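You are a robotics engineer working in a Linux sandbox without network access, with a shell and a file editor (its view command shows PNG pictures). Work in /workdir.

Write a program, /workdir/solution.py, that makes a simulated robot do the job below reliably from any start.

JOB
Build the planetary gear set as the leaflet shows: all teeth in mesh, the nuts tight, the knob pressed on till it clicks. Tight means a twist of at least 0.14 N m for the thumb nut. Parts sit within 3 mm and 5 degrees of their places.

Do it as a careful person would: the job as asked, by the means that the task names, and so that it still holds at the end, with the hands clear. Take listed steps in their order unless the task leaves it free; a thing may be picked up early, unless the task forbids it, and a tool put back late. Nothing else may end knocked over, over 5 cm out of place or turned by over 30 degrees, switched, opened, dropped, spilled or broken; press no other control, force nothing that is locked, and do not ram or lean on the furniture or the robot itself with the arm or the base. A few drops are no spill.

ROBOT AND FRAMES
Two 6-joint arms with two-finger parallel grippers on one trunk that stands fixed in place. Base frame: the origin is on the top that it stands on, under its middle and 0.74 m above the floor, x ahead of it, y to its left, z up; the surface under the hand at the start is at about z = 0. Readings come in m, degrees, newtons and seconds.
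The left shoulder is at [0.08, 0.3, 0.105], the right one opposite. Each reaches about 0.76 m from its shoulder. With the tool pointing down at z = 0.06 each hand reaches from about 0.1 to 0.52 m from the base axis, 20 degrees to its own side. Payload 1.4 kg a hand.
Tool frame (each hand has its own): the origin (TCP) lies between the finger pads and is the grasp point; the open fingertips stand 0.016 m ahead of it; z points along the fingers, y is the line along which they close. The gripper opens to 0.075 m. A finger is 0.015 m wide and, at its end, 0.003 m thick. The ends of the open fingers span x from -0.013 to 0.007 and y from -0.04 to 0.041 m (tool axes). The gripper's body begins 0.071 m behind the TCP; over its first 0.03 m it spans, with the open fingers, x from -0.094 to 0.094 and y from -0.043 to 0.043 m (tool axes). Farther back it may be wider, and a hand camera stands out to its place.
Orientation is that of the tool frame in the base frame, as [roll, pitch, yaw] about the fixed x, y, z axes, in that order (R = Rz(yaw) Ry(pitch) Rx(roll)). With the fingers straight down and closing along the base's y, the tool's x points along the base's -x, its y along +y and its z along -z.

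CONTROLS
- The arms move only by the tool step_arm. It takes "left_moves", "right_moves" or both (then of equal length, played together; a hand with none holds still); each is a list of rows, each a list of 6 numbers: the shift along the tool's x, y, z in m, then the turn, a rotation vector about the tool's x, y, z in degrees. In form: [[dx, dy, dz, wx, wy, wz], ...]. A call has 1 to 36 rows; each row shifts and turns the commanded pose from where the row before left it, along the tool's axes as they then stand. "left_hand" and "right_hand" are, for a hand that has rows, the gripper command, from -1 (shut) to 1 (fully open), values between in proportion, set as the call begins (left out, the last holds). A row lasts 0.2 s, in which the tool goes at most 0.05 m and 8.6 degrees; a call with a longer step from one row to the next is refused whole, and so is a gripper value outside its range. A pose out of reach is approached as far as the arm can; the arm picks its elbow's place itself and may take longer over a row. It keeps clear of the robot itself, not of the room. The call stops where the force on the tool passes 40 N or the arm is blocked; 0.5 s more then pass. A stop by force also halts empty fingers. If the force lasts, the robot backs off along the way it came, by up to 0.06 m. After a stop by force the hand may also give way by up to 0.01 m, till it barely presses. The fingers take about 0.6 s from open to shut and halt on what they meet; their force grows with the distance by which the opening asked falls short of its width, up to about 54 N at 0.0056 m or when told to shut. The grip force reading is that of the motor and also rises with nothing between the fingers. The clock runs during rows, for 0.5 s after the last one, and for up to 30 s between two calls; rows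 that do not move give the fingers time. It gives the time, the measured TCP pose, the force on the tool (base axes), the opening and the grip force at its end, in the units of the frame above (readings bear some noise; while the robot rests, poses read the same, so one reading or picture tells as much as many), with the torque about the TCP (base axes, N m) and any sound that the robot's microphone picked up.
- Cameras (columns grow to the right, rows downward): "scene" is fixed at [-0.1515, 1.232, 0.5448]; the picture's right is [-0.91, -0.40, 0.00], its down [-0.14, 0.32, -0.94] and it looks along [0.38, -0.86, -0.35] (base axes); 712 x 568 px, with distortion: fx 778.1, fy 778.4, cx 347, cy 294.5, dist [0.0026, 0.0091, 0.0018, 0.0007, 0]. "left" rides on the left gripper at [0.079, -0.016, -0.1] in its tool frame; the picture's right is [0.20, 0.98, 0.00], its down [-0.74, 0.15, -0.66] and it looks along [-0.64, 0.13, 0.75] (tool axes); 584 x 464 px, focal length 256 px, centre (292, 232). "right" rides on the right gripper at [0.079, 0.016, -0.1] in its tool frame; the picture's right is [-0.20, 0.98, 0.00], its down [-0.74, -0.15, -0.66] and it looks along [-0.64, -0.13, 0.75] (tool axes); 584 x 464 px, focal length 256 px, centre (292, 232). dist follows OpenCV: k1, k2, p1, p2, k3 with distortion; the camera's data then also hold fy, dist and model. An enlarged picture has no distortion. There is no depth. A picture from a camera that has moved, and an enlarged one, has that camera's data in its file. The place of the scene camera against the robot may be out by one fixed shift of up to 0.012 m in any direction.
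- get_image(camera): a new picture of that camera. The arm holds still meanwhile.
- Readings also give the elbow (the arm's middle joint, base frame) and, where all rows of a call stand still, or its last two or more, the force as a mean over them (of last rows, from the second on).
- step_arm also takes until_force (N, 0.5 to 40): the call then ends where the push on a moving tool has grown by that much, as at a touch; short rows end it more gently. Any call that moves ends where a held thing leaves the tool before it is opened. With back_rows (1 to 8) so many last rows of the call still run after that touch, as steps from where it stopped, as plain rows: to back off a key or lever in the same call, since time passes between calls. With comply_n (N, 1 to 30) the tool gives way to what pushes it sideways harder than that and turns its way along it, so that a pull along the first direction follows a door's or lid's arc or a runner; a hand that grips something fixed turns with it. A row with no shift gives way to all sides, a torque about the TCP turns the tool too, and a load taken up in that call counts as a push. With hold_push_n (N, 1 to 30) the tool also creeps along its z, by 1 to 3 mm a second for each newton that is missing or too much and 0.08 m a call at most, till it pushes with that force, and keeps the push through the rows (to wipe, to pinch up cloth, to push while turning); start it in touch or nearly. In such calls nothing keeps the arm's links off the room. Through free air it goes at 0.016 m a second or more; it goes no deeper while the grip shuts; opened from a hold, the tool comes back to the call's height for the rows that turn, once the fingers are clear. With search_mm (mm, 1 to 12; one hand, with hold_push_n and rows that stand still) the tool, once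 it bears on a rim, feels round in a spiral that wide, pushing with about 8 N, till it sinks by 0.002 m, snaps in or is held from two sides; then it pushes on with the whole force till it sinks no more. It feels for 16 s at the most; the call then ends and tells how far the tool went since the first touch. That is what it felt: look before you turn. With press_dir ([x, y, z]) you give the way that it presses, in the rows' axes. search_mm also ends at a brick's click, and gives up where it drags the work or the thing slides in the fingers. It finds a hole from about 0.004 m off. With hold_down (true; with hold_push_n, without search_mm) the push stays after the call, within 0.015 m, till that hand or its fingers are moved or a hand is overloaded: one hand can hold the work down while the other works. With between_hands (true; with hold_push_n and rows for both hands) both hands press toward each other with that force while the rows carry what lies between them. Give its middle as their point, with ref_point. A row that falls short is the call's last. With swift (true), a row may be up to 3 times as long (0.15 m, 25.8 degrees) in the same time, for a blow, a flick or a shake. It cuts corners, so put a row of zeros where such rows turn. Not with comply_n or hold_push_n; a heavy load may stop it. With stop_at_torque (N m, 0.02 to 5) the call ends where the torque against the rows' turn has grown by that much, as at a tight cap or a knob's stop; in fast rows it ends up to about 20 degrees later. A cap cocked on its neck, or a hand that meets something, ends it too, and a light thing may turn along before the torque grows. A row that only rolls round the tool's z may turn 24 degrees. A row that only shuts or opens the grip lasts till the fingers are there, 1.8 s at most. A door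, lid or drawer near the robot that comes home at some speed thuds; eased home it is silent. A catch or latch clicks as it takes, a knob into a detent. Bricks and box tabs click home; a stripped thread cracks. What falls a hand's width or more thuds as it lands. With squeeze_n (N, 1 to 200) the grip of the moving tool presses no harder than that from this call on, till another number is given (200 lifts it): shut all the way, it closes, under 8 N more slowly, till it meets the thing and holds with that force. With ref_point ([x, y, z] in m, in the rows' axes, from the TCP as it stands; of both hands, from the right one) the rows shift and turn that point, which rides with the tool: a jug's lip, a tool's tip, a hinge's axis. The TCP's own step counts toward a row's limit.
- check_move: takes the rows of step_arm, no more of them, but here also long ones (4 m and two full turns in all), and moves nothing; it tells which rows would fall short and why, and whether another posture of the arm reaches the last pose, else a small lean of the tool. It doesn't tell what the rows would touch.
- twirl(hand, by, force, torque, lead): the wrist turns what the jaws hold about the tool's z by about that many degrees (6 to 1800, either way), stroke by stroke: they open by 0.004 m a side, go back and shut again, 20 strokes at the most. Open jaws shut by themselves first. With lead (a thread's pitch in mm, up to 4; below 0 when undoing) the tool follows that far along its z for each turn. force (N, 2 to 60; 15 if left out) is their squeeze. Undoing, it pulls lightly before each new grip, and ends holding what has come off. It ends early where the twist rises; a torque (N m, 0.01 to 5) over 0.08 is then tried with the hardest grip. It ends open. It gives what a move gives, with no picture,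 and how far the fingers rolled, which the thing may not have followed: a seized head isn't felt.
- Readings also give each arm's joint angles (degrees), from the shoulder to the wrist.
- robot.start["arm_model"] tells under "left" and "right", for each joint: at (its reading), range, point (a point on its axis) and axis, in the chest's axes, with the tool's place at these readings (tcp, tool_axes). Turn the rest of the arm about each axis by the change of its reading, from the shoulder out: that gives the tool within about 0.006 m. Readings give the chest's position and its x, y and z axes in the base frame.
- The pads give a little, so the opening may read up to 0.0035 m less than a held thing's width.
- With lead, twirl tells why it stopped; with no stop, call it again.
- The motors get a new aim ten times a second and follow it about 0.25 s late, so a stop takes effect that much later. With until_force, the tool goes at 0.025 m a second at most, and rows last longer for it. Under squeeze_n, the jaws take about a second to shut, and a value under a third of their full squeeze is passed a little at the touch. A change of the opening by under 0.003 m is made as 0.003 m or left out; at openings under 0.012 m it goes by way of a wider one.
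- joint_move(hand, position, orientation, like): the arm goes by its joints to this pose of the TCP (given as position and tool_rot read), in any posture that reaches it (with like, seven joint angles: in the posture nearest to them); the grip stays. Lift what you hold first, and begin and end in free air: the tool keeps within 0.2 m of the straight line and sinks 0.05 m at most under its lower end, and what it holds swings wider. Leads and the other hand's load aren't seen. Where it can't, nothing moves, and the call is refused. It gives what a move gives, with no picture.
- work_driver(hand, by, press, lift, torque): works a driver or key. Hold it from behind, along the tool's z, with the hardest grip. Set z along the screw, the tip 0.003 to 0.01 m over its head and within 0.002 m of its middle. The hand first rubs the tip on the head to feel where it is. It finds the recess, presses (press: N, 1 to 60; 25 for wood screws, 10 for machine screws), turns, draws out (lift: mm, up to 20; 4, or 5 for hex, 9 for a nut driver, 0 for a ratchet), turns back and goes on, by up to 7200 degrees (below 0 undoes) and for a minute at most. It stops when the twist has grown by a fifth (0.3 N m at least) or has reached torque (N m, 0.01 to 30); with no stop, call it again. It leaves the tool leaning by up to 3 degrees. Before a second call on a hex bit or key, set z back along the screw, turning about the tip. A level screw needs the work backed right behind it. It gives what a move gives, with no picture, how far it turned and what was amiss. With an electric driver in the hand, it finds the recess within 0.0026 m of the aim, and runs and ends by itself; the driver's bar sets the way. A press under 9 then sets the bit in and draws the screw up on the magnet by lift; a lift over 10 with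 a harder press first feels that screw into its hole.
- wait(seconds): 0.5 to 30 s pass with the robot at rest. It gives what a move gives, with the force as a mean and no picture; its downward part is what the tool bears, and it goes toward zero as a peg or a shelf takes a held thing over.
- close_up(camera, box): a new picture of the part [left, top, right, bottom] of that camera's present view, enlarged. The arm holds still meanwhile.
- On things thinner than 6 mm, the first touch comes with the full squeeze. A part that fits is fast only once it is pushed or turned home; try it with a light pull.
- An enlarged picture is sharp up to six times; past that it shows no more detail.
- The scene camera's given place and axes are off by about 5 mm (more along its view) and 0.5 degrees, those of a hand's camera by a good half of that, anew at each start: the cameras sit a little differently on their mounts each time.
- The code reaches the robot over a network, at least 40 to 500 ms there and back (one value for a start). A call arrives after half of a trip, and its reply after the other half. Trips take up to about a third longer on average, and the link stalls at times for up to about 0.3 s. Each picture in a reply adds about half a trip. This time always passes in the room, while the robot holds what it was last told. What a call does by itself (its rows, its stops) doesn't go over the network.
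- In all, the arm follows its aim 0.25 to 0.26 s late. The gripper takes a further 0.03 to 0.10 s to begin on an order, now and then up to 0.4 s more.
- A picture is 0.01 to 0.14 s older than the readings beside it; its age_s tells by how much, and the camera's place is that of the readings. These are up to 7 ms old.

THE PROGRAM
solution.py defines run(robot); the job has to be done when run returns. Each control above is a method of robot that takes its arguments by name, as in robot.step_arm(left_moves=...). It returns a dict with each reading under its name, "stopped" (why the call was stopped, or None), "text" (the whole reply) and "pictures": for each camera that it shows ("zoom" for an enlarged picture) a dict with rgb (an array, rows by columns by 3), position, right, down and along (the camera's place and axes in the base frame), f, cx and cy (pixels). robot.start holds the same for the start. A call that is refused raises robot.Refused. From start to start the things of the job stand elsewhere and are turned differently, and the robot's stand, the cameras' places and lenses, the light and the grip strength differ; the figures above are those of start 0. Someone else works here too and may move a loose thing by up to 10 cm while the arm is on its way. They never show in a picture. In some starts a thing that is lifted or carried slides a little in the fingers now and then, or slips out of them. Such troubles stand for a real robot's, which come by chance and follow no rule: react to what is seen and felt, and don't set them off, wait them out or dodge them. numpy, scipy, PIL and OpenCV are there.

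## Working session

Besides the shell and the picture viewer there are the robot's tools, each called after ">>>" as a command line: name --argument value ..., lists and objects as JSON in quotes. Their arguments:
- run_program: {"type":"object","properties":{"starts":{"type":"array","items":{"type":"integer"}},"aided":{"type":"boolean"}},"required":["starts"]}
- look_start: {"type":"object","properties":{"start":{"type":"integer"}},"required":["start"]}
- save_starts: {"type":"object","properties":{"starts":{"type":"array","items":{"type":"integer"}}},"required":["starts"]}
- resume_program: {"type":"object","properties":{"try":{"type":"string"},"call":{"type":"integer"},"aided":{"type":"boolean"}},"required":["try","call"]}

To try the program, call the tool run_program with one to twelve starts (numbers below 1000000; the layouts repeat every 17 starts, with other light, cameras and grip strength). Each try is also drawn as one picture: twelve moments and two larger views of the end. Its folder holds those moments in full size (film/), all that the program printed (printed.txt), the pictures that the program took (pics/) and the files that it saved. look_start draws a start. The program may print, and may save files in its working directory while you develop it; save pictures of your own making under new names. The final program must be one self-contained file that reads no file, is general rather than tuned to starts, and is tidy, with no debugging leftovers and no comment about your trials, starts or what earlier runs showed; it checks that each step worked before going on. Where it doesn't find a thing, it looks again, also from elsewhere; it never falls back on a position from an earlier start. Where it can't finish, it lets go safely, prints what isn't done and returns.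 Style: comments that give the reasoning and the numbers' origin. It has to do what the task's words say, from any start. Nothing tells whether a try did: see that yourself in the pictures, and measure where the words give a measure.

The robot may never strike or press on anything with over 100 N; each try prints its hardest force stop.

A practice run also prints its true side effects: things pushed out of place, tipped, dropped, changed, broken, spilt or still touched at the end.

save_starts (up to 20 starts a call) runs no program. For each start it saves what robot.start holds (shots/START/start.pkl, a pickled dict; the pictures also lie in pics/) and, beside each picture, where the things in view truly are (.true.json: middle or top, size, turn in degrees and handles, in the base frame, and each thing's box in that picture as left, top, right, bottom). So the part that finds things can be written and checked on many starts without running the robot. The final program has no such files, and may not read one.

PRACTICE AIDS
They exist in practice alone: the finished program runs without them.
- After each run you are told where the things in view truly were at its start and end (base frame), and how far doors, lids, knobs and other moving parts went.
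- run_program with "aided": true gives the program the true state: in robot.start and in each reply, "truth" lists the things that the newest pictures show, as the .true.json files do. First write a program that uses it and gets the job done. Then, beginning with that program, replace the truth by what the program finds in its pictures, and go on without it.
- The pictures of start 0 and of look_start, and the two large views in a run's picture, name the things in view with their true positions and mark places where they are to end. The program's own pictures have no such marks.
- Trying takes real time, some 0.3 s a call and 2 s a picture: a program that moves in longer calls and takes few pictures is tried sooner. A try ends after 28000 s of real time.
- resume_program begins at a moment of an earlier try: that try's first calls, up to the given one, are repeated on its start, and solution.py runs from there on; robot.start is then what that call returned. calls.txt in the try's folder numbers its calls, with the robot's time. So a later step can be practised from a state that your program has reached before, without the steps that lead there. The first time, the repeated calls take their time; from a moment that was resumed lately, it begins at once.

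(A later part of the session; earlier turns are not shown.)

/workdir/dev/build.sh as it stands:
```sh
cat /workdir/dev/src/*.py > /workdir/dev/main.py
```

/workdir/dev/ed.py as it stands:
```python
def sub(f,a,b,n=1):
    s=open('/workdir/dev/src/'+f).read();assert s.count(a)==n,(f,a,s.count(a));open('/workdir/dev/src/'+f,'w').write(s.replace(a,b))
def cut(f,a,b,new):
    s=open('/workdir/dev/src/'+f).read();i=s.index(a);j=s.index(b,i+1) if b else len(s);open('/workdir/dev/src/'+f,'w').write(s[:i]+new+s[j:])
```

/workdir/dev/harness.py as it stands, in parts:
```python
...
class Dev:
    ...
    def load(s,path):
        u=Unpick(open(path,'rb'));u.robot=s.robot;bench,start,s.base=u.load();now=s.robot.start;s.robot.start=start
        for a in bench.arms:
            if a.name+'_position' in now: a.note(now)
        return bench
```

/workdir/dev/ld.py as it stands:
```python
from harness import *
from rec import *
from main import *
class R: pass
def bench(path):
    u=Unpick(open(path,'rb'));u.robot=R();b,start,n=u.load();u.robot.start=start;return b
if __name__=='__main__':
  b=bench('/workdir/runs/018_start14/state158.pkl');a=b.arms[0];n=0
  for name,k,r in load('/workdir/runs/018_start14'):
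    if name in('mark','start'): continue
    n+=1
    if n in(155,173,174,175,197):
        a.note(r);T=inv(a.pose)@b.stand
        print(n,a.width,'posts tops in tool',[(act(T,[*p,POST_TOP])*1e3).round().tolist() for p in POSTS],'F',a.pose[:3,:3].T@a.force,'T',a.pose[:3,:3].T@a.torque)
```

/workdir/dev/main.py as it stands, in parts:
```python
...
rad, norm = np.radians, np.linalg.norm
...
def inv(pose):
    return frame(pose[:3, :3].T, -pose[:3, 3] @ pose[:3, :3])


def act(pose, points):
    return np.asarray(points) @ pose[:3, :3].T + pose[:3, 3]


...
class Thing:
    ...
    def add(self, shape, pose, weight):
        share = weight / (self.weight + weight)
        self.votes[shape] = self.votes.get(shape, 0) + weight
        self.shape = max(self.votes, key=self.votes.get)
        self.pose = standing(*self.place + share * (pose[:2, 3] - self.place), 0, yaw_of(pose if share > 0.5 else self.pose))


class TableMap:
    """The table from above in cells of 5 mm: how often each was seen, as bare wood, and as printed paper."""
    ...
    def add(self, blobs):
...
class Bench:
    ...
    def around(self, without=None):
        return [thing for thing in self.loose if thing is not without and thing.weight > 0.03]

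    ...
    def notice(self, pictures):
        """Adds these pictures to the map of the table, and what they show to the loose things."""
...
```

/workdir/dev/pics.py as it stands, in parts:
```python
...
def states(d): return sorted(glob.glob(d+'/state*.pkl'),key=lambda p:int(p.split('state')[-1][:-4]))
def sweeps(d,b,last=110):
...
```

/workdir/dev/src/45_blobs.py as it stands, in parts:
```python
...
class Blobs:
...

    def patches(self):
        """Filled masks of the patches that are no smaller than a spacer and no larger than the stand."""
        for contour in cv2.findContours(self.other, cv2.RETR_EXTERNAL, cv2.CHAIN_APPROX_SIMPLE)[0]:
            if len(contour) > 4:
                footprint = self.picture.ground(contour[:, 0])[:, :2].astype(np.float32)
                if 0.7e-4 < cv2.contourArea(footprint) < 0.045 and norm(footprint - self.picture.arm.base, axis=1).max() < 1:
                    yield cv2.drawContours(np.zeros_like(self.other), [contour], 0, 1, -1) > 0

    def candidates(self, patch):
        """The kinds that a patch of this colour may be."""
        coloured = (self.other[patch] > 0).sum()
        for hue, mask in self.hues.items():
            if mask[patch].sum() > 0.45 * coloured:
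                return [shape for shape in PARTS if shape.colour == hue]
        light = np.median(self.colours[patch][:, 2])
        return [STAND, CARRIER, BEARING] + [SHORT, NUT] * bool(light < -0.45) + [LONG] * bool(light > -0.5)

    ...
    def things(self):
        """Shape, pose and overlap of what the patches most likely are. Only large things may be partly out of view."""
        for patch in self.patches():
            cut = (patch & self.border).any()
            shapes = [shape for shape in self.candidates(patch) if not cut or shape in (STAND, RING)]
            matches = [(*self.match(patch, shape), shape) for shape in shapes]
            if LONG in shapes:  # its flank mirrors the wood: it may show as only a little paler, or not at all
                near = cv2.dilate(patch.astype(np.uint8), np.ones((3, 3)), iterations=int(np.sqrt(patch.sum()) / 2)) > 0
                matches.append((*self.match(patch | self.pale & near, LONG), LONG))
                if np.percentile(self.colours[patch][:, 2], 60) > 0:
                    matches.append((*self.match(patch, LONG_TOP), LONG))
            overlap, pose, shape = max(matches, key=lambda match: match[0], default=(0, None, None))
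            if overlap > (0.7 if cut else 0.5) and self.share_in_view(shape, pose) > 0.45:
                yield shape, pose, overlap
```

View /workdir/dev/a.png

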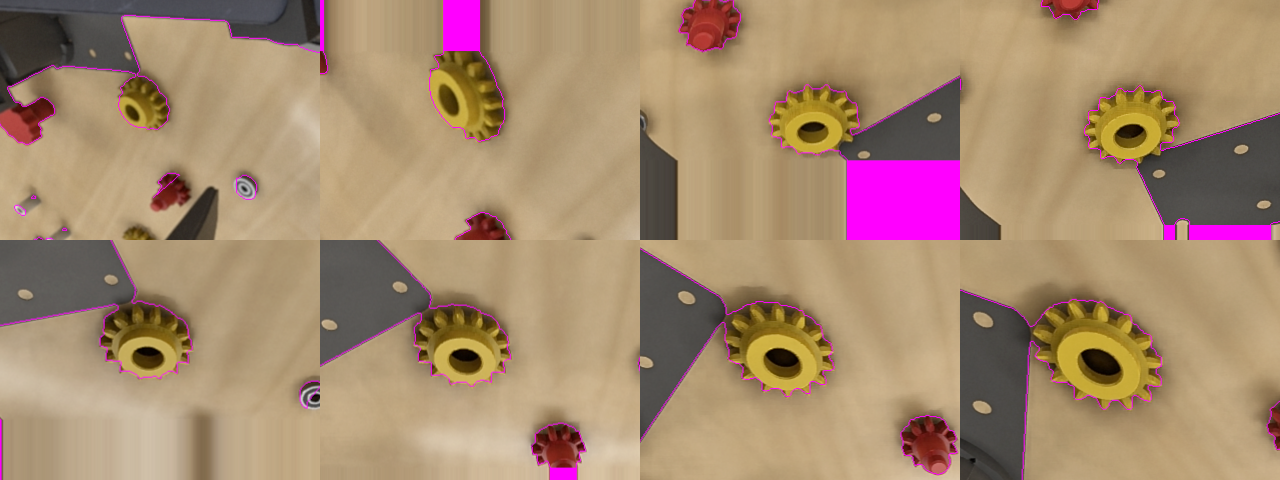

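```bash
cd /workdir/dev; python - <<'E'
from ed import *
cut('45_blobs.py','    def patches(self):','    def candidates','''    def outlines(self, mask):
        """Filled masks of the patches that are no smaller than a spacer and no larger than the stand."""
        for contour in cv2.findContours(mask, cv2.RETR_EXTERNAL, cv2.CHAIN_APPROX_SIMPLE)[0]:
            if len(contour) > 4:
                footprint = self.picture.ground(contour[:, 0])[:, :2].astype(np.float32)
                if 0.7e-4 < cv2.contourArea(footprint) < 0.045 and norm(footprint - self.picture.arm.base, axis=1).max() < 1:
                    yield cv2.drawContours(np.zeros_like(self.other), [contour], 0, 1, -1) > 0

    def pieces(self, neck):
        """Things that touch make one patch. This gives the pieces that it falls into at necks narrower than neck."""
        contours = cv2.findContours(self.other, cv2.RETR_EXTERNAL, cv2.CHAIN_APPROX_SIMPLE)[0]
        filled = cv2.drawContours(np.zeros_like(self.other), contours, -1, 1, -1)
        ground = self.picture.ground(np.dstack(np.indices(filled.shape)[::-1]))
        radius = self.picture.f * neck / 2 / np.minimum(act(inv(self.picture.camera), ground)[..., 2], 0.9)
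        cores = cv2.distanceTransform(filled, cv2.DIST_L2, 5) > radius
        distance, labels = cv2.distanceTransformWithLabels((~cores).astype(np.uint8), cv2.DIST_L2, 5)
        wholes = cv2.connectedComponents(filled)[1]
        pairs = np.unique(np.c_[wholes[cores], labels[cores]], axis=0)
        for whole, label in pairs:
            if np.count_nonzero(pairs[:, 0] == whole) > 1:
                yield from self.outlines(((wholes == whole) & (labels == label) & (distance < 1.5 * radius)).astype(np.uint8))

''')
sub('45_blobs.py','''        for patch in self.patches():
            cut = (patch & self.border).any()
''','''        patches = [(patch, 0.5) for patch in self.outlines(self.other)]
        for patch, least in patches + [(piece, 0.72) for neck in (0.011, 0.02) for piece in self.pieces(neck)]:
            cut = (patch & self.border).any()
''')
sub('45_blobs.py','overlap > (0.7 if cut else 0.5) and','overlap > max(least, 0.7 * cut) and')
E
sh build.sh; cat > evs.py <<'E'
from ld import *
from pics import *
LAY=pickle.load(open('layouts.pkl','rb'))
for d in sorted(glob.glob('/workdir/runs/'+sys.argv[1]))[int(sys.argv[2])::2]:
    b=bench(states(d)[0]);ps=sweeps(d,b,106);t0=time.time();b.table,b.loose=TableMap(),[];b.notice(ps);L=LAY[int(d.split('start')[-1])%17]['things'];used=set();miss=[];lw=9
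    for n,p in L:
        c=[t for t in b.around() if norm(t.place-p[:2,3])<.025 and t.shape.name==n]
        if c: t=max(c,key=lambda t:t.weight);used.add(id(t));lw=min(lw,t.weight)
        else: miss.append((n,(p[:2,3]*1e3).round().tolist()))
    print(d[-7:],len(L),'least %.2f'%lw,'%.0fs'%(time.time()-t0),'MISS',miss,'extra',[(t.shape.name[:5],*(t.place*1e3).round().astype(int).tolist(),round(float(t.weight),2)) for t in b.around() if id(t) not in used])
E
(python evs.py '028_*' 0 > f1.txt 2>&1 & python evs.py '028_*' 1 > f2.txt 2>&1; wait); cat f1.txt f2.txt | tail -14 | cut -c1-330
```

```text
start35 19 least 0.95 22s MISS [('ring gear', [823.0, -399.0]), ('long spacer', [685.0, -431.0])] extra [('ring ', 810, -427, 0.5), ('long ', 676, -456, 0.07), ('short', 310, -506, 0.04)]
start38 19 least 1.02 24s MISS [] extra [('long ', 180, -529, 0.17), ('short', 463, -329, 0.05), ('short', 437, -378, 0.04)]
start40 19 least 0.83 24s MISS [] extra [('long ', 267, -18, 0.27), ('long ', 478, 184, 0.24), ('long ', 318, -217, 0.19), ('beari', 451, 238, 0.12), ('long ', 332, 227, 0.12), ('long ', 429, 153, 0.1), ('long ', 348, 338, 0.03), ('short', 527, -387, 0.03)]
start43 19 least 0.16 23s MISS [('ring gear', [749.0, -456.0]), ('carrier', [568.0, -553.0]), ('thumb nut', [325.0, -564.0])] extra [('thumb', 307, -583, 3.31), ('thumb', 458, -361, 2.83), ('carri', 543, -568, 0.8), ('ring ', 732, -479, 0.42), ('short', 414, -289, 0.09), ('long ', 333, -425, 0.1), ('thumb', 290, -556, 0.08), ('t
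start46 19 least 1.14 22s MISS [('long spacer', [505.0, -553.0]), ('ring gear', [744.0, -402.0]), ('carrier', [680.0, -574.0])] extra [('long ', 387, -387, 0.58), ('ring ', 726, -428, 0.77), ('carri', 648, -593, 0.39), ('long ', 483, -574, 0.24), ('beari', 655, -559, 0.1)]
start48 19 least 0.79 21s MISS [('ring gear', [519.0, -239.0]), ('thumb nut', [276.0, -303.0])] extra [('ring ', 497, -263, 3.41), ('thumb', 254, -316, 2.88), ('long ', 279, -274, 0.22), ('long ', 240, -269, 0.21), ('long ', 92, -257, 0.14), ('long ', 56, -529, 0.13), ('long ', 214, -269, 0.13)]
start36 19 least 0.27 22s MISS [] extra [('beari', 545, -192, 0.08), ('long ', 263, -484, 0.08)]
start39 19 least 0.36 21s MISS [] extra [('long ', 194, -555, 0.22), ('beari', 659, -611, 0.12), ('long ', 398, 53, 0.12), ('long ', 364, 12, 0.11), ('long ', 311, -551, 0.11)]
start41 19 least 1.48 22s MISS [('sun gear', [423.0, 595.0]), ('bearing', [437.0, 479.0])] extra [('beari', 420, 497, 3.62), ('sun g', 401, 613, 1.64), ('beari', 376, 32, 0.28), ('short', 660, -418, 0.09)]
start45 19 least 1.29 19s MISS [('planet gear', [458.0, 528.0]), ('sun gear', [340.0, 515.0])] extra [('plane', 434, 546, 1.8), ('sun g', 316, 527, 2.74)]
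start47 19 least 0.60 21s MISS [('short spacer', [379.0, -528.0]), ('ring gear', [807.0, -389.0]), ('long spacer', [498.0, -435.0]), ('short spacer', [532.0, -408.0]), ('long spacer', [595.0, -220.0]), ('carrier', [663.0, -581.0])] extra [('long ', 522, -418, 2.49), ('short', 407, -516, 2.36), ('long ', 608, -198, 1.62), ('short
start51 19 least 2.10 19s MISS [] extra [('long ', 326, -420, 0.35)]
```

```bash
cd /workdir/dev; ls; wc -l src/*.py; cat build.sh; cat /workdir/solution.py
```

```text
__pycache__
a.png
b.png
base.py
build.sh
cal.pkl
calib.pkl
dims.py
drift.py
drive.py
ed.py
evalsv.py
evs.py
exp.py
f0.txt
f1.txt
f2.txt
fake.py
fit0.py
fk.sh
harness.py
k3.py
kin.py
kinerr.py
kinerr2.py
kinerr_g.py
last.sh
lay.py
layouts.pkl
ld.py
m0.png
m12.png
m6.png
main.py
maps.pkl
mklay.py
mktruth.py
mnt.py
mont.py
moved.py
near.py
old
peek.py
pics.py
rec.py
show.py
sol_dev.py
sol_full.py
src
standfit.py
survey.py
sv.py
t.py
t2.py
t3.py
truth.pkl
  105 src/10_math.py
  178 src/20_arm.py
  253 src/30_shapes.py
  203 src/40_vision.py
  120 src/45_blobs.py
  156 src/50_bench.py
   75 src/55_calib.py
  187 src/60_world.py
  308 src/70_handle.py
  312 src/80_build.py
 1897 total
cat /workdir/dev/src/*.py > /workdir/dev/main.py
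import sys
sys.path.insert(0,'/workdir/dev')
from drive import *
def run(robot): go(robot,full=True)
```

```bash
cd /workdir/dev; cat src/10_math.py src/20_arm.py
```

```text
import contextlib
import itertools

import cv2
import numpy as np
from scipy.optimize import least_squares
from scipy.spatial import ConvexHull
from scipy.spatial.transform import Rotation

# ---------------------------------------------------------------- poses (4 x 4 matrices)

rad, norm = np.radians, np.linalg.norm
TAU = 2 * np.pi
UP = np.array([0.0, 0.0, 1.0])


def frame(rotation=np.eye(3), position=(0, 0, 0)):
    pose = np.eye(4)
    pose[:3, :3], pose[:3, 3] = rotation, position
    return pose


def shift(x, y, z):
    return frame(position=(x, y, z))


def turn(axis, angle):
    """Rotation about axis number 0, 1 or 2."""
    pose, i, j = np.eye(4), (axis + 1) % 3, (axis + 2) % 3
    pose[i, i] = pose[j, j] = np.cos(angle)
    pose[j, i] = np.sin(angle)
    pose[i, j] = -pose[j, i]
    return pose


def inv(pose):
    return frame(pose[:3, :3].T, -pose[:3, 3] @ pose[:3, :3])


def act(pose, points):
    return np.asarray(points) @ pose[:3, :3].T + pose[:3, 3]


def to_pose(vector):
    """Pose from a shift and a rotation vector."""
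    return frame(cv2.Rodrigues(np.array(vector[3:], float))[0], vector[:3])


def to_vector(pose):
    return np.r_[pose[:3, 3], Rotation.from_matrix(pose[:3, :3]).as_rotvec()]


def standing(x, y, z=0.0, yaw=0.0):
    return shift(x, y, z) @ turn(2, yaw)


def yaw_of(pose):
    return np.arctan2(pose[1, 0], pose[0, 0])


def lean_of(pose):
    """Angle between the z axis of the pose and the vertical."""
    return np.arccos(np.clip(pose[2, 2], -1, 1))


def bearing_of(vector):
    return np.arctan2(vector[1], vector[0])


def polar(radius, angle):
    return np.stack([radius * np.cos(angle), radius * np.sin(angle)], -1)


def wrap(angle, period=TAU):
    return (angle + period / 2) % period - period / 2


def levelled(pose):
    return standing(*pose[:3, 3], yaw_of(pose))


def grid(span, step):
    return np.array(list(itertools.product(np.arange(-span, span + step / 2, step), repeat=2)))


def between(start, end, share):
    return start @ to_pose(share * to_vector(inv(start) @ end))


def hand_pose(position, yaw, tilt=0.0):
    """Fingers down, the camera looking toward yaw; a tilt swings the fingers that way too, the pads staying upright."""
    return standing(*position, yaw) @ turn(1, np.pi - tilt)


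def LOG(*words, **more):
    pass


class Trouble(Exception):
    """A step did not work out."""


class Astray(Trouble):
    """The stand is not where it was."""


# ---------------------------------------------------------------- the arms
# Link lengths and joint ranges are those of robot.start["arm_model"]; side is +1 for left, -1 for right.

UPPER_ARM, FOREARM, WRIST_LINK, HAND = 0.264, (0.245, 0.06), 0.074, (0.1663, -0.044)
# The elbow is straight at 14 degrees. Near there a millimetre of reach swings it by degrees, so it gets a wider margin.
RANGES = rad([[-148, 173], [-88, 118], [26, 175], [-88, 88], [2, 178], [-118, 118]])
MARGINS = np.array([1, 1, 2.5, 1, 1, 1])
TIP = 0.016  # fingertips ahead of the TCP
FULL_OPENING = 0.075


def links(side, q):
    """Frames of shoulder, elbow, forearm end, wrist and tool."""
    shoulder = standing(0.06, 0.3 * side, 0.105, -side * q[0]) @ shift(0.02, 0, 0) @ turn(1, q[1])
    elbow = shoulder @ shift(0, 0, UPPER_ARM) @ turn(1, q[2] - np.pi / 2)
    end = elbow @ shift(FOREARM[0], 0, FOREARM[1]) @ turn(1, q[3])
    wrist = end @ shift(WRIST_LINK, 0, 0) @ turn(2, side * (q[4] - np.pi / 2))
    tool = wrist @ turn(0, -side * q[5]) @ shift(HAND[0], 0, HAND[1]) @ turn(1, np.pi / 2)
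    return shoulder, elbow, end, wrist, tool


def forward(side, q):
    return links(side, q)[-1]


def inverse(side, tool):
    """Joint angles with the elbow up, or None beyond the stretched arm."""
    wrist = act(tool, (HAND[1], 0, -HAND[0])) - (0.06, 0.3 * side, 0.105)
    azimuth = bearing_of(wrist)
    hand = turn(2, -azimuth) @ tool @ turn(1, -np.pi / 2)
    pitch = wrap(np.arctan2(-hand[2, 0], hand[0, 0]) - np.pi / 2) + np.pi / 2
    out, up = norm(wrist[:2]) - 0.02 - WRIST_LINK * np.cos(pitch), wrist[2] + WRIST_LINK * np.sin(pitch)
    a, b, c = UPPER_ARM, np.hypot(*FOREARM), np.hypot(out, up)
    if not a - b < c < a + b:
        return None
    q2 = np.arctan2(out, up) - np.arccos((a * a + c * c - b * b) / (2 * a * c))
    q3 = np.pi - np.arccos((a * a + b * b - c * c) / (2 * a * b)) + np.arctan2(FOREARM[1], FOREARM[0])
    return np.array([-side * azimuth, q2, q3, pitch - q2 - q3 + np.pi / 2,
                     np.pi / 2 + side * np.arcsin(np.clip(hand[1, 0], -1, 1)),
                     -side * np.arctan2(-hand[1, 2], hand[1, 1])])


def camera_frame(shot):
    axes = np.array([shot["right"], shot["down"], shot["along"]]).T
    return frame(Rotation.from_matrix(axes).as_matrix(), shot["position"])


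class Arm:
    """One arm. Joint angles q are as read; poses are true ones, as far as the calibration knows them."""

    def __init__(self, robot, name):
        self.robot, self.name = robot, name
        self.side = 1 if name == "left" else -1
        self.base = np.array([0.06, 0.3 * self.side])
        self.offset, self.skew = np.zeros(6), np.eye(4)
        self.load = None  # the Thing in the fingers, with its pose in the tool's frame
        self.heard = ""
        self.note(robot.start)
        self.given_mount = inv(forward(self.side, self.q)) @ camera_frame(robot.start["pictures"][name])
        self.mount, self.mount_quality = self.given_mount, 0.75

    def note(self, reply):
        def reading(key):
            return reply[self.name + "_" + key]
        rotation = Rotation.from_euler("xyz", reading("tool_rot"), degrees=True).as_matrix()
        self.q = inverse(self.side, frame(rotation, reading("position")))
        if self.q is None:
            self.q = rad(np.delete(reading("joint angles"), 2))
        self.width = reading("grip_width")
        self.force = np.array(reply.get(self.name + "_mean force", reading("force")))
        self.torque = np.array(reading("wrist_torque"))
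        self.heard += str(reply.get("heard", ""))
        self.reply = reply

    def pose_at(self, q):
        return forward(self.side, q + self.offset) @ self.skew

    @property
    def pose(self):
        return self.pose_at(self.q)

    @property
    def camera(self):
        return self.pose @ self.mount

    def joints(self, pose, spare):
        """Joint readings that give this pose, or None if a joint would come closer to its stop than spare."""
        q = inverse(self.side, pose @ inv(self.skew))
        if q is None:
            return None
        q = q - self.offset
        return q if np.all((q > RANGES[:, 0] + spare * MARGINS) & (q < RANGES[:, 1] - spare)) else None

    def step(self, rows, opening=None, expected=None, **options):
        """Plays rows. Tells whether the expected kind of stop came; any other stop is trouble."""
        options[self.name + "_moves"] = np.array(rows, float).tolist()
        if opening is not None:
            options[self.name + "_hand"] = float(np.clip(2 * opening / FULL_OPENING - 1, -1, 1))
        try:
            reply = self.robot.step_arm(**options)
        except self.robot.Refused as refusal:
            raise Trouble("a move was refused: %s" % refusal)
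        self.note(reply)
        if self.load and self.width < 0.004:
            raise Trouble("the %s slipped out" % self.load.shape.name)
        if reply["stopped"] and not (expected and expected in reply["stopped"]):
            raise Trouble(reply["stopped"])
        return bool(reply["stopped"])

    def rows(self, path, stride):
        """Rows along straight joint-space legs, none longer than stride or 8 degrees."""
        rows, start = [], self.q
        for end in path:
            count = 1
            while True:
                poses = [forward(self.side, start + (end - start) * k / count) for k in range(count + 1)]
                leg = [to_vector(inv(a) @ b) for a, b in zip(poses, poses[1:])]
                excess = max(max(norm(row[:3]) / stride, norm(row[3:]) / rad(8)) for row in leg)
                if excess <= 1:
                    break
                count = max(count + 1, int(count * excess))
            rows += [np.r_[row[:3], np.degrees(row[3:])] for row in leg]
            start = end
        return rows

    def follow(self, path, stride=0.035, rest=0, **options):
        """Plays a path of joint angles, then rest still rows."""
        if any(q is None for q in path):
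            raise Trouble("the %s arm can't reach" % self.name)
        rows = self.rows(path, stride) + [np.zeros(6)] * rest
        return any(self.step(rows[first:first + 36], **options) for first in range(0, len(rows), 36))

    def permits(self, path):
        """Whether the robot's guard against meeting itself would let the arm follow these joint angles."""
        legs = [np.linspace(a, b, 6)[1:] for a, b in zip([self.q] + path, path) if a is not b]
        poses = [forward(self.side, q) for q in np.vstack([self.q] + legs)]
        rows = [(to_vector(inv(a) @ b) * np.repeat([1, 180 / np.pi], 3)).tolist() for a, b in zip(poses, poses[1:])]
        try:
            return self.name + " hand would fall short" not in self.robot.check_move(**{self.name + "_moves": rows})
        except self.robot.Refused:
            return False

    def line_to(self, pose):
        """Joint angles along the straight way from here to a pose."""
        start = self.pose
        count = 1 + int(norm(pose[:3, 3] - start[:3, 3]) / 0.015 + norm(to_vector(inv(start) @ pose)[3:]) / 0.1)
        return [self.joints(between(start, pose, (k + 1) / count), rad(-2)) for k in range(count)]

    def glide(self, pose, stride=0.015, rest=1, **options):
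        return self.follow(self.line_to(pose), stride, rest, **options)

    def settle(self, pose, sideways, upward, tries=5):
        """The joints' friction leaves the hand a little off its aim: the rest is commanded until it is there."""
        for _ in range(tries):
            miss = pose[:3, 3] - self.pose[:3, 3]
            if norm(miss[:2]) < sideways and abs(miss[2]) < upward and norm(to_vector(inv(pose) @ self.pose)[3:]) < rad(0.7):
                return
            self.glide(pose)

    def sink(self, depth):
        """Goes straight down by depth, or till it bears on something: free, the hand trails by 5 mm at most."""
        goal, owed = self.pose[2, 3] - depth, 0
        while self.pose[2, 3] > goal + 0.001 and owed < 0.005:
            aim = shift(0, 0, -min(self.pose[2, 3] - goal + 0.001, 0.012)) @ self.pose
            self.glide(aim, 0.005, 2)
            owed += self.pose[2, 3] - aim[2, 3]
            LOG('  sink', (self.pose[2, 3] - goal) * 1e3, 'owed', owed * 1e3, self.force)

    def ease(self):
        """Takes a downward push off. The arm yields 1 to 2 mm for each newton, so this never lifts it clear."""
        for _ in range(5):
            if self.force[2] < 3.5:
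                return
            self.glide(shift(0, 0, 0.0008 * self.force[2]) @ self.pose, 0.005, 2)

    def grip(self, opening):
        self.step(np.zeros((3, 6)), opening)
```

```bash
cd /workdir/dev; cat src/30_shapes.py src/40_vision.py
```

```text
# ---------------------------------------------------------------- shapes
# Every thing is a few convex solids (for its outline, for what it hides and for collisions)
# and a set of edges (for fitting it to pictures).

FACES = 18  # planes per solid: 16 sides, top and bottom


def lifted(outline, z):
    return np.c_[outline, np.full(len(outline), z)]


def circle(radius, count=16, centre=(0, 0)):
    return centre + polar(radius, np.arange(count) * TAU / count)


def rectangle(x0, x1, y0, y1):
    return np.array([[x0, y0], [x1, y0], [x1, y1], [x0, y1]])


def spun(outline, angle):
    return np.asarray(outline) @ turn(2, angle)[:2, :2].T


def traced(corners, spacing, closed=True):
    """Points along a polyline, each with its direction: rows of six numbers."""
    corners = np.vstack([corners, corners[:1]]) if closed else np.asarray(corners)
    legs = np.diff(corners, axis=0)
    lengths = norm(legs, axis=1)
    ends = np.cumsum(lengths)
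    count = max(3, round(ends[-1] / spacing))
    along = (np.arange(count) + 0.5) * ends[-1] / count
    leg = np.searchsorted(ends, along)
    direction = legs[leg] / lengths[leg, None]
    return np.c_[corners[leg + 1] - direction * (ends[leg] - along)[:, None], direction]


class Solid:
    """The convex body between two matching outlines in space."""

    def __init__(self, bottom, top):
        self.corners = np.vstack([bottom, top])
        planes = np.unique(ConvexHull(self.corners).equations.round(6), axis=0)
        self.planes = np.resize(planes, (FACES, 4))
        spacing = max(0.006, np.ptp(self.corners, axis=0).max() / 12)
        levels = np.linspace(0, 1, 2 + int(norm(top - bottom, axis=1).max() / spacing))
        rims = [bottom + share * (top - bottom) for share in levels]
        self.points = np.vstack([traced(rim, spacing)[:, :3] for rim in rims] + (rims if len(top) == 4 else []))


def prism(outline, z0, z1):
    return Solid(lifted(outline, z0), lifted(outline, z1))


class Body:
    """Solids put in their places: built from pairs of a list of solids and a pose."""

    def __init__(self, *groups):
        placed = [(solid, pose) for solids, pose in groups for solid in solids]
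        self.corners = [act(pose, solid.corners) for solid, pose in placed]
        self.points = np.vstack([act(pose, solid.points) for solid, pose in placed])
        self.planes = np.array([solid.planes @ inv(pose) for solid, pose in placed], np.float32)
        self.low = np.array([corners.min(0) for corners in self.corners])
        self.high = np.array([corners.max(0) for corners in self.corners])

    def hides(self, points, eye):
        """Which points lie behind or inside the body. It is shrunk a little, so as not to hide its own edges."""
        normals, levels = self.planes[..., :3], self.planes[..., 3] + 0.0003
        start = normals @ points.T.astype(np.float32) + levels[..., None]
        slope = (normals @ eye.astype(np.float32) + levels)[..., None] - start
        crossing = -start / np.where(slope == 0, 1e-9, slope)
        enter = np.where(slope < 0, crossing, 0).max(1)
        leave = np.where(slope >= 0, crossing, 1).min(1)
        return (enter < leave).any(0)

    def distance(self, points, limit):
        """Least distance of the points from the body (never overrated), up to limit."""
        least = limit
        near = (self.low < points.max(0) + limit).all(1) & (self.high > points.min(0) - limit).all(1)
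        for k in np.flatnonzero(near):
            close = points[((points > self.low[k] - limit) & (points < self.high[k] + limit)).all(1)]
            if len(close):
                least = min(least, (close @ self.planes[k, :, :3].T + self.planes[k, :, 3]).max(1).min())
        return least


class Shape:
    """A kind of thing, standing on z = 0. It looks the same after a turn by period (0: after any turn)."""

    def __init__(self, name, colour, period=0.0):
        self.name, self.colour, self.period = name, colour, period
        self.solids, self.cylinders, self.lines = [], [], np.zeros((0, 6))
        self.screens = []  # what hides its own edges: finer than the solids where it has teeth

    def line(self, outline, z, closed=True):
        spacing = np.clip(np.ptp(outline, axis=0).max() / 14, 0.0012, 0.005)
        self.lines = np.vstack([self.lines, traced(lifted(outline, z), spacing, closed)])
        return self

    def rim(self, radius, z, centre=(0, 0)):
        return self.line(circle(radius, 120, centre), z)

    def block(self, outline, z0, z1):
        self.solids.append(prism(outline, z0, z1))
        self.screens.append(self.solids[-1])
        return self

    def cylinder(self, radius, z0, z1, centre=(0, 0)):
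        self.cylinders.append((np.array(centre), radius, z0, z1))
        return self.block(circle(radius, 16, centre), z0, z1)

    def barrel(self, radius, z0, z1):
        return self.cylinder(radius, z0, z1).rim(radius, z0).rim(radius, z1)

    def lobed(self, radius, depth, z0, z1):
        """A grip with a wavy outline, one wave to a period."""
        angle = np.linspace(0, TAU, 240, endpoint=False)
        outline = polar(radius + depth * np.cos(angle * TAU / self.period), angle)
        for z in (z0, z1):
            self.lines = np.vstack([self.lines, traced(lifted(outline, z), radius / 16)])
        return self.block(circle(radius, 16), z0, z1)

    def teeth(self, radii, halves):
        """One tooth to a period, of these half widths at these radii (root first), 12 mm high with roof-shaped ends."""
        side, low, high = np.c_[radii, halves], 0.0016, 0.0104
        outline = np.vstack([side, side[::-1] * (1, -1)])
        outward = radii[-1] > radii[0]
        for angle in np.arange(0, TAU - 0.01, self.period):
            corners = spun(outline, angle)
            ways = [lifted(corners, high)]
            if outward:
                self.screens.append(prism(corners, low, high))
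                ways += [lifted(corners, low)] + [[(*tip, low), (*tip, high)] for tip in corners[len(side) - 1:len(side) + 1]]
            self.lines = np.vstack([self.lines] + [traced(way, 0.0025, False) for way in ways])
        if outward:
            self.screens.append(prism(circle(radii[0]), 0, 0.012))
            self.solids.append(prism(circle(radii[-1] - 0.001), 0, 0.012))
        return self

    def edges(self, eye):
        """The fixed edges, and the flanks of the cylinders as seen from eye."""
        edges = [self.lines]
        for centre, radius, z0, z1 in self.cylinders:
            sight = eye[:2] - centre
            if norm(sight) > 1.5 * radius:
                for way in (-1, 1):
                    flank = centre + polar(radius, bearing_of(sight) + way * np.arccos(radius / norm(sight)))
                    edges.append(traced([[*flank, z0], [*flank, z1]], max(0.0012, (z1 - z0) / 14), False))
        return np.vstack(edges)

    @property
    def height(self):
        return max(solid.corners[:, 2].max() for solid in self.solids)

    @property
    def radius(self):
        return max(norm(solid.corners[:, :2], axis=1).max() for solid in self.solids)


# The measures of the kit, in metres, were taken from close pictures of its parts.
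POST_ANGLES = rad([90, 210, 330])
POSTS = polar(0.036, POST_ANGLES)
POST_TOP, PIN_TOP, DISC_TOP = 0.076, 0.0465, 0.014


def stand_shape():
    shape = Shape("stand", "cream", TAU)
    corner = 0.0675 + polar(0.0105, np.linspace(0, TAU / 4, 4))
    plate = np.vstack([spun(corner, k * TAU / 4) for k in range(4)])
    shape.block(plate, 0, 0.0097).line(plate, 0.002).line(plate, 0.0097)
    shape.block(circle(0.0719), 0.0097, DISC_TOP).rim(0.0719, 0.0097).rim(0.0719, DISC_TOP)
    shape.cylinder(0.00383, 0.024, PIN_TOP).rim(0.00296, PIN_TOP)
    for angle, post in zip(POST_ANGLES, POSTS):
        pad = spun(rectangle(-0.070, -0.0576, -0.0108, 0.0108), angle)
        shape.block(pad, DISC_TOP, 0.022).line(pad, 0.022)
        shape.cylinder(0.00383, 0.018, POST_TOP - 0.001, post).rim(0.00296, POST_TOP, post)
    return shape


def ring_shape():
    shape = Shape("ring gear", "teal", TAU / 38).rim(0.06775, 0).rim(0.06775, 0.017).rim(0.0602, 0.017)
    for k in range(16):
        ends = (k + np.array([0, 1, 1, 0])) * TAU / 16
        shape.block(polar(np.array([0.06775, 0.06775, 0.0605, 0.0605]), ends), 0, 0.017)
    return shape.teeth((0.0602, 0.0547), (0.0042, 0.00115))


def carrier_shape():
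    shape = Shape("carrier", "grey", TAU / 3).block(circle(0.019), 0, 0.008).rim(0.01125, 0.008)
    arm = np.vstack([[0.0155, -0.011], (0.036, 0) + polar(0.011, np.linspace(-TAU / 4, TAU / 4, 13)), [0.0155, 0.011]])
    hub = polar(0.019, rad(np.linspace(42, 78, 6)))
    outline = np.vstack([spun(np.vstack([arm, hub]), angle) for angle in POST_ANGLES])
    for angle, post in zip(POST_ANGLES, POSTS):
        shape.block(spun(arm, angle), 0, 0.008).rim(0.0046, 0.008, post)
    return shape.line(outline, 0).line(outline, 0.008)


STAND, RING, CARRIER = stand_shape(), ring_shape(), carrier_shape()
SHORT = Shape("short spacer", "black").barrel(0.00797, 0.0001, 0.0079).rim(0.00485, 0.008)
BEARING = Shape("bearing", "black").barrel(0.011, 0, 0.007).rim(0.00946, 0.007).rim(0.00582, 0.007).rim(0.00457, 0.007)
PLANET = (Shape("planet gear", "yellow", TAU / 14).teeth((0.0169, 0.0206, 0.0234), (0.0025, 0.00235, 0.00095))
          .cylinder(0.01443, 0.012, 0.0215).rim(0.01443, 0.012).rim(0.0143, 0.022).rim(0.0085, 0.022).rim(0.0077, 0.021))
SUN = (Shape("sun gear", "red", TAU / 10).teeth((0.0112, 0.0145, 0.0174), (0.0022, 0.0023, 0.0009))
       .cylinder(0.009, 0.012, 0.0297).rim(0.009, 0.0297).cylinder(0.0055, 0.0297, 0.0368).rim(0.0055, 0.0368).rim(0.00435, 0.038))
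LONG = Shape("long spacer", "white").barrel(0.00726, 0, 0.026).rim(0.005, 0.026).rim(0.0042, 0.0252)
LONG_TOP = Shape("long spacer", "white").block(circle(0.0075), 0.025, 0.026)
NUT = (Shape("thumb nut", "black", TAU / 18).block(circle(0.008), 0, 0.0028).lobed(0.01257, 0.00038, 0.0028, 0.01365)
       .rim(0.0055, 0.014).rim(0.0046, 0.014))
KNOB = Shape("knob", "red", TAU / 12).cylinder(0.01, 0, 0.0289).rim(0.01, 0).lobed(0.0207, 0.0014, 0.0289, 0.0414)
PARTS = (SHORT, BEARING, PLANET, SUN, RING, LONG, CARRIER, NUT, KNOB)


def finger(way):
    """A finger whose pad lies at y = 0: straight on the camera's side, flaring on the other."""
    return Solid(lifted(rectangle(-0.006, 0.0075, 0, way * 0.0025), TIP),
                 lifted(rectangle(-0.055, 0.010, 0, way * 0.021), -0.047))


def jaws_shape(width):
    """The outline of the open fingers' ends, as their camera sees it."""
    shape = Shape("fingers", "black").block(circle(0.001), -0.2, -0.199)
    for way in (-1, 1):
        y = way * width / 2
        for ends in ([(-0.0082, y, 0.013), (-0.0303, y, -0.019)], [(-0.004, y, TIP), (0.0056, y, TIP)],
                     [(0.0076, y + way * 0.00225, 0.014), (0.0087, y + way * 0.0046, -0.004)]):
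            shape.lines = np.vstack([shape.lines, traced(ends, 0.0012, False)])
    return shape


FINGERS = {way: [finger(way)] for way in (-1, 1)}
# The fingers' brackets, their rails and the gripper's body.
PALM = [prism(rectangle(-0.08, -0.042, -0.035, 0.035), -0.06, -0.036),
        prism(rectangle(-0.1, 0.01, -0.043, 0.043), -0.075, -0.054),
        prism(rectangle(-0.094, 0.02, -0.043, 0.043), -0.125, -0.07)]
CAMERA = [prism(rectangle(0.02, 0.094, -0.03, 0.03), -0.125, -0.092)]
# One box round each of upper arm, forearm, wrist motor and roll motor, in the frames that links() gives.
LINKS = [[prism(rectangle(-0.04, 0.04, -0.045, 0.045), 0, 0.3)],
         [prism(rectangle(0, 0.27, -0.04, 0.04), 0.01, 0.1)],
         [prism(rectangle(0.035, 0.112, -0.036, 0.036), -0.04, 0.103)],
         [prism(rectangle(0.03, 0.09, -0.036, 0.036), -0.036, 0.036)]]
# The leaning pole between the arms, the plates that they stand on, and the motor on each plate.
TRUNK = [prism(circle(0.048, 16, (-0.005, 0.005)), 0, 0.04),
         Solid(lifted(circle(0.04, 16, (-0.005, 0.005)), 0.04), lifted(circle(0.03, 16, (-0.25, 0.005)), 0.6))]
TRUNK += [prism(rectangle(0.022, 0.098, foot - 0.102, foot + 0.102), 0, 0.008) for foot in (-0.3, 0.3)]
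FOOT = [prism(circle(0.045), 0, 0.14)]
# The leaflet's easel: its foot line runs along y through the origin, and its board leans back toward +x.
LEAFLET_WIDTH = 0.405
LEAFLET = [Solid(lifted(rectangle(0, 0.2, -0.215, 0.215), 0), lifted(rectangle(0.14, 0.2, -0.215, 0.215), 0.28))]


def hand_groups(tool, width):
    return [(FINGERS[way], tool @ shift(0, way * width / 2, 0)) for way in (-1, 1)] + [(PALM, tool)]


# ---------------------------------------------------------------- pictures and edge fitting

# Brightness, red against green, and yellow against blue: an edge may show in any of them.
CHANNELS = np.array([[0.3, 0.5, 0.2], [0.7, -0.7, 0], [0.35, 0.35, -0.7]], np.float32).T


class Picture:
    """A hand camera's picture. Its place follows from the joint readings, so it improves with the calibration."""

    def __init__(self, arm, shot):
        self.arm, self.rgb, self.width = arm, shot["rgb"], arm.width
        self.f, self.centre = shot["f"], np.array([shot["cx"], shot["cy"]]) - 0.5
        self.size = np.array(self.rgb.shape[1::-1])
        q = inverse(arm.side, camera_frame(shot) @ inv(arm.given_mount))
        self.q = arm.q if q is None else q

    @property
    def tool(self):
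        return self.arm.pose_at(self.q)

    @property
    def camera(self):
        return self.tool @ self.arm.mount

    def pixels(self, seen):
        """Pixels of points in the camera's frame."""
        return self.f * seen[..., :2] / np.maximum(seen[..., 2:], 1e-3) + self.centre

    def project(self, points):
        return self.pixels(act(inv(self.camera), points))

    def ground(self, pixels, z=0.0):
        """Where the rays of these pixels meet the level z."""
        camera, pixels = self.camera, np.asarray(pixels, float)
        rays = np.concatenate([(pixels - self.centre) / self.f, np.ones_like(pixels[..., :1])], -1) @ camera[:3, :3].T
        return camera[:3, 3] + rays * (z - camera[2, 3]) / np.minimum(rays[..., 2:], -1e-3)

    def contains(self, pixels, border=2):
        return ((pixels > border) & (pixels < self.size - 1 - border)).all(-1)

    def silhouette(self, body):
        mask, view = np.zeros(self.rgb.shape[:2], np.uint8), inv(self.camera)
        for corners in body.corners:
            pixels = np.clip(self.pixels(act(view, corners)), -4000, 4000)
            cv2.fillConvexPoly(mask, cv2.convexHull(np.round(pixels * 16).astype(np.int32)), 1, shift=4)
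        return mask


def photograph(arm, points):
    """The hand camera's view, enlarged round these points (by 6 at most, past which it gains no detail).

    A picture is older than its readings, so it is taken again if the arm had not come to rest.
    """
    whole = Picture(arm, arm.robot.start["pictures"][arm.name])
    for _ in range(4):
        pixels = np.clip(whole.pixels(act(inv(arm.camera), points)), 0, whole.size)
        half = whole.size / 2 * np.clip((np.ptp(pixels, axis=0) / whole.size).max(), 1 / 6, 0.99)
        middle = np.clip((pixels.min(0) + pixels.max(0)) / 2, half, whole.size - half)
        box = np.r_[middle - half, middle + half].astype(int).tolist()
        picture = Picture(arm, arm.robot.close_up(camera=arm.name, box=box)["pictures"]["zoom"])
        drift, arm.q = norm((picture.tool - arm.pose)[:3, 3]), picture.q
        if drift < 0.002:
            break
    return picture


def overview(arm):
    """The upper half of the hand camera's view, which the fingers leave free, at twice the size."""
    tiles = [arm.robot.close_up(camera=arm.name, box=[x, 0, x + 292, 232])["pictures"]["zoom"] for x in (0, 292)]
    return Picture(arm, {**tiles[0], "rgb": np.hstack([tile["rgb"] for tile in tiles])})


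def surroundings(shape, pose, margin):
    """Points that a picture has to hold in order to show the shape with this margin."""
    outline = circle(shape.radius + margin)
    return act(pose, np.vstack([lifted(outline, 0), lifted(outline, shape.height)]))


def sample(image, pixels):
    return cv2.remap(image, pixels.astype(np.float32), None, cv2.INTER_LINEAR, borderMode=cv2.BORDER_REPLICATE)


def edge_candidates(image, pixels, normals, reach):
    """Offsets and strengths of the three strongest edges along each normal."""
    offsets = np.arange(-reach - 2, reach + 3.0)
    track = pixels[:, None] + offsets[:, None] * normals[:, None]
    sideways = (normals[:, ::-1] * [1, -1])[:, None]
    profile = sum(sample(image, track + k * sideways) for k in (-1.2, 0, 1.2)) / 3
    slope = norm(profile[:, 2:] - profile[:, :-2], axis=2) / 2
    before, here, after = slope[:, :-2], slope[:, 1:-1], slope[:, 2:]
    strength = np.where((here >= before) & (here > after), here, 0)
    place = offsets[2:-2] + 0.5 * (before - after) / np.minimum(before - 2 * here + after, -1e-6)
    best = np.argsort(-strength, 1)[:, :3]
    strength = np.take_along_axis(strength, best, 1)
    return np.where(strength > 0, np.take_along_axis(place, best, 1), 99), strength


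def best_shift(image, pixels, normals, reach):
    """The shift in the picture that lays the model's edges on the most edges of like direction."""
    stride = max(1, reach // 14)
    smooth = cv2.GaussianBlur(image, (0, 0), 0.6 * stride)
    gx, gy = cv2.Sobel(smooth, -1, 1, 0), cv2.Sobel(smooth, -1, 0, 1)
    weight = 1 / ((gx * gx + gy * gy).sum(2) + (40 / stride) ** 2)
    direction = np.dstack([(gx * gx - gy * gy).sum(2) * weight, 2 * (gx * gy).sum(2) * weight])
    steps = np.arange(-reach, reach + 1, stride)
    shifts = np.stack(np.meshgrid(steps, steps), -1).reshape(-1, 2)
    found = cv2.remap(direction, (pixels[:, None] + shifts).astype(np.float32), None, cv2.INTER_NEAREST)
    wanted = np.c_[normals[:, 0] ** 2 - normals[:, 1] ** 2, 2 * normals[:, 0] * normals[:, 1]]
    return shifts[(found * wanted[:, None]).sum(2).mean(0).argmax()]


class Fit:
    """Moves a shape from a guessed pose until its edges lie on those of a picture.

    doubt gives the guess's standard deviations along and about its own axes; search and reach (metres)
    bound the first sideways search and the edge search; cover holds whatever may hide the shape.
    quality is the share of the visible edge points that found an edge, count their number.
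    """

    def __init__(self, picture, shape, guess, doubt, cover=(), search=0.0, reach=0.002):
        self.picture, self.shape = picture, shape
        self.cover = [] if cover is None else list(cover) + hand_groups(picture.tool, picture.width)
        self.seen = first = inv(picture.camera) @ guess
        self.quality = self.count = 0
        image = cv2.GaussianBlur(picture.rgb.astype(np.float32), (0, 0), 0.8) @ CHANNELS
        scale = picture.f / max(first[2, 3], 0.05)
        if search:
            points, pixels, normals = self.visible_edges()
            if len(points) < 12:
                return
            self.seen = shift(*best_shift(image, pixels, normals, int(search * scale)) / scale, 0) @ first
        prior = np.diag(1 / np.square(doubt))
        for span in np.geomspace(np.clip(reach * scale, 4, 24), 3, 3).round().astype(int):
            points, pixels, normals = self.visible_edges()
            if len(points) < 12:
                return
            offsets, strength = edge_candidates(image, pixels, normals, span)
            trust = strength ** 2.5 / (strength ** 2 + 25) / 4
            for spread in np.geomspace(span / 2, max(span / 6, 0.8), 5):
                seen = act(self.seen, points)
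                misses = offsets - ((picture.pixels(seen) - pixels) * normals).sum(1)[:, None]
                weights = trust * np.exp(-0.5 * (misses / spread) ** 2)
                weights /= weights.sum(1, keepdims=True) + 0.1
                push = picture.f / seen[:, 2:] * np.c_[normals, -(normals * seen[:, :2]).sum(1) / seen[:, 2]]
                push = push @ self.seen[:3, :3]
                slopes = np.c_[push, np.cross(points, push)] / (2 * spread)
                self.information = (slopes.T * weights.sum(1)) @ slopes
                pull = slopes.T @ (weights * misses).sum(1) / (2 * spread) - prior @ to_vector(inv(first) @ self.seen)
                self.seen = self.seen @ to_pose(np.linalg.solve(self.information + prior, pull))
        self.points, self.support = points, weights.sum(1)
        self.quality, self.count = np.mean(self.support > 0.5), len(points)

    @property
    def pose(self):
        return self.picture.camera @ self.seen

    def visible_edges(self):
        """The edge points in view: in the shape's frame, as pixels, and their normals in the picture."""
        picture, pose = self.picture, self.pose
        edges = self.shape.edges(inv(self.seen)[:3, 3])
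        edges = edges[picture.contains(picture.pixels(act(self.seen, edges[:, :3])))]
        body = Body((self.shape.screens, pose), *self.cover)
        edges = edges[~body.hides(act(pose, edges[:, :3]), picture.camera[:3, 3])]
        pixels = picture.pixels(act(self.seen, edges[:, :3]))
        along = picture.pixels(act(self.seen, edges[:, :3] + 1e-4 * edges[:, 3:])) - pixels
        return edges[:, :3], pixels, along[:, ::-1] * [1, -1] / (norm(along, axis=1)[:, None] + 1e-12)


PRESENT = 0.45  # a part that is there fits with a quality of 0.55 to 1, one that isn't with 0.35 at most


def outline_ring(picture, guess, doubt):
    """The ring's rough pose, from how far the largest teal patch extends in each direction."""
    teal = (log_colours(picture.rgb)[..., 0] < -0.3).astype(np.uint8)
    patches = cv2.findContours(cv2.morphologyEx(teal, cv2.MORPH_OPEN, np.ones((3, 3))), cv2.RETR_EXTERNAL, cv2.CHAIN_APPROX_SIMPLE)[0]
    if not patches:
        return guess
    pixels, ways = max(patches, key=cv2.contourArea)[:, 0], circle(1, 36)
    ways = ways[picture.contains(pixels[(pixels @ ways.T).argmax(0)], 3)]
    rims = np.vstack([lifted(circle(RING.radius, 90), z) for z in (0, RING.height)])

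    def misses(x):
        extent = (picture.project(act(guess @ to_pose(x), rims)) @ ways.T).max(0)
        return np.r_[(extent - (pixels @ ways.T).max(0)) / 3, x / doubt]

    return guess @ to_pose(least_squares(misses, np.zeros(6), x_scale=doubt, loss="soft_l1").x)


def fit_any_turn(picture, shape, guess, doubt, cover=(), search=0.0):
    """The best fit from first guesses whose teeth or lobes stand 3 mm apart."""
    count = int(np.clip(np.ceil(shape.period * shape.radius / 0.003), 1, 12))
    starts = [(guess, search)]
    if shape is RING:  # a slight lean puts its rim so far off that the edges would be mixed up
        starts.append((outline_ring(picture, guess, doubt), 0.0))
    fits = [Fit(picture, shape, pose @ turn(2, wrap(k / count, 1) * shape.period), doubt, cover, first)
            for pose, first in starts for k in range(count)]
    return max(fits, key=lambda fit: fit.quality)


def leeway(shape, place, lean):
    """The doubt about a part's pose: of its place, of its lean, and of its turn if that shows."""
    return [place] * 3 + [lean + 0.3 * shape.radius] * 2 + [0.2 if shape.period else 1e-4]
```

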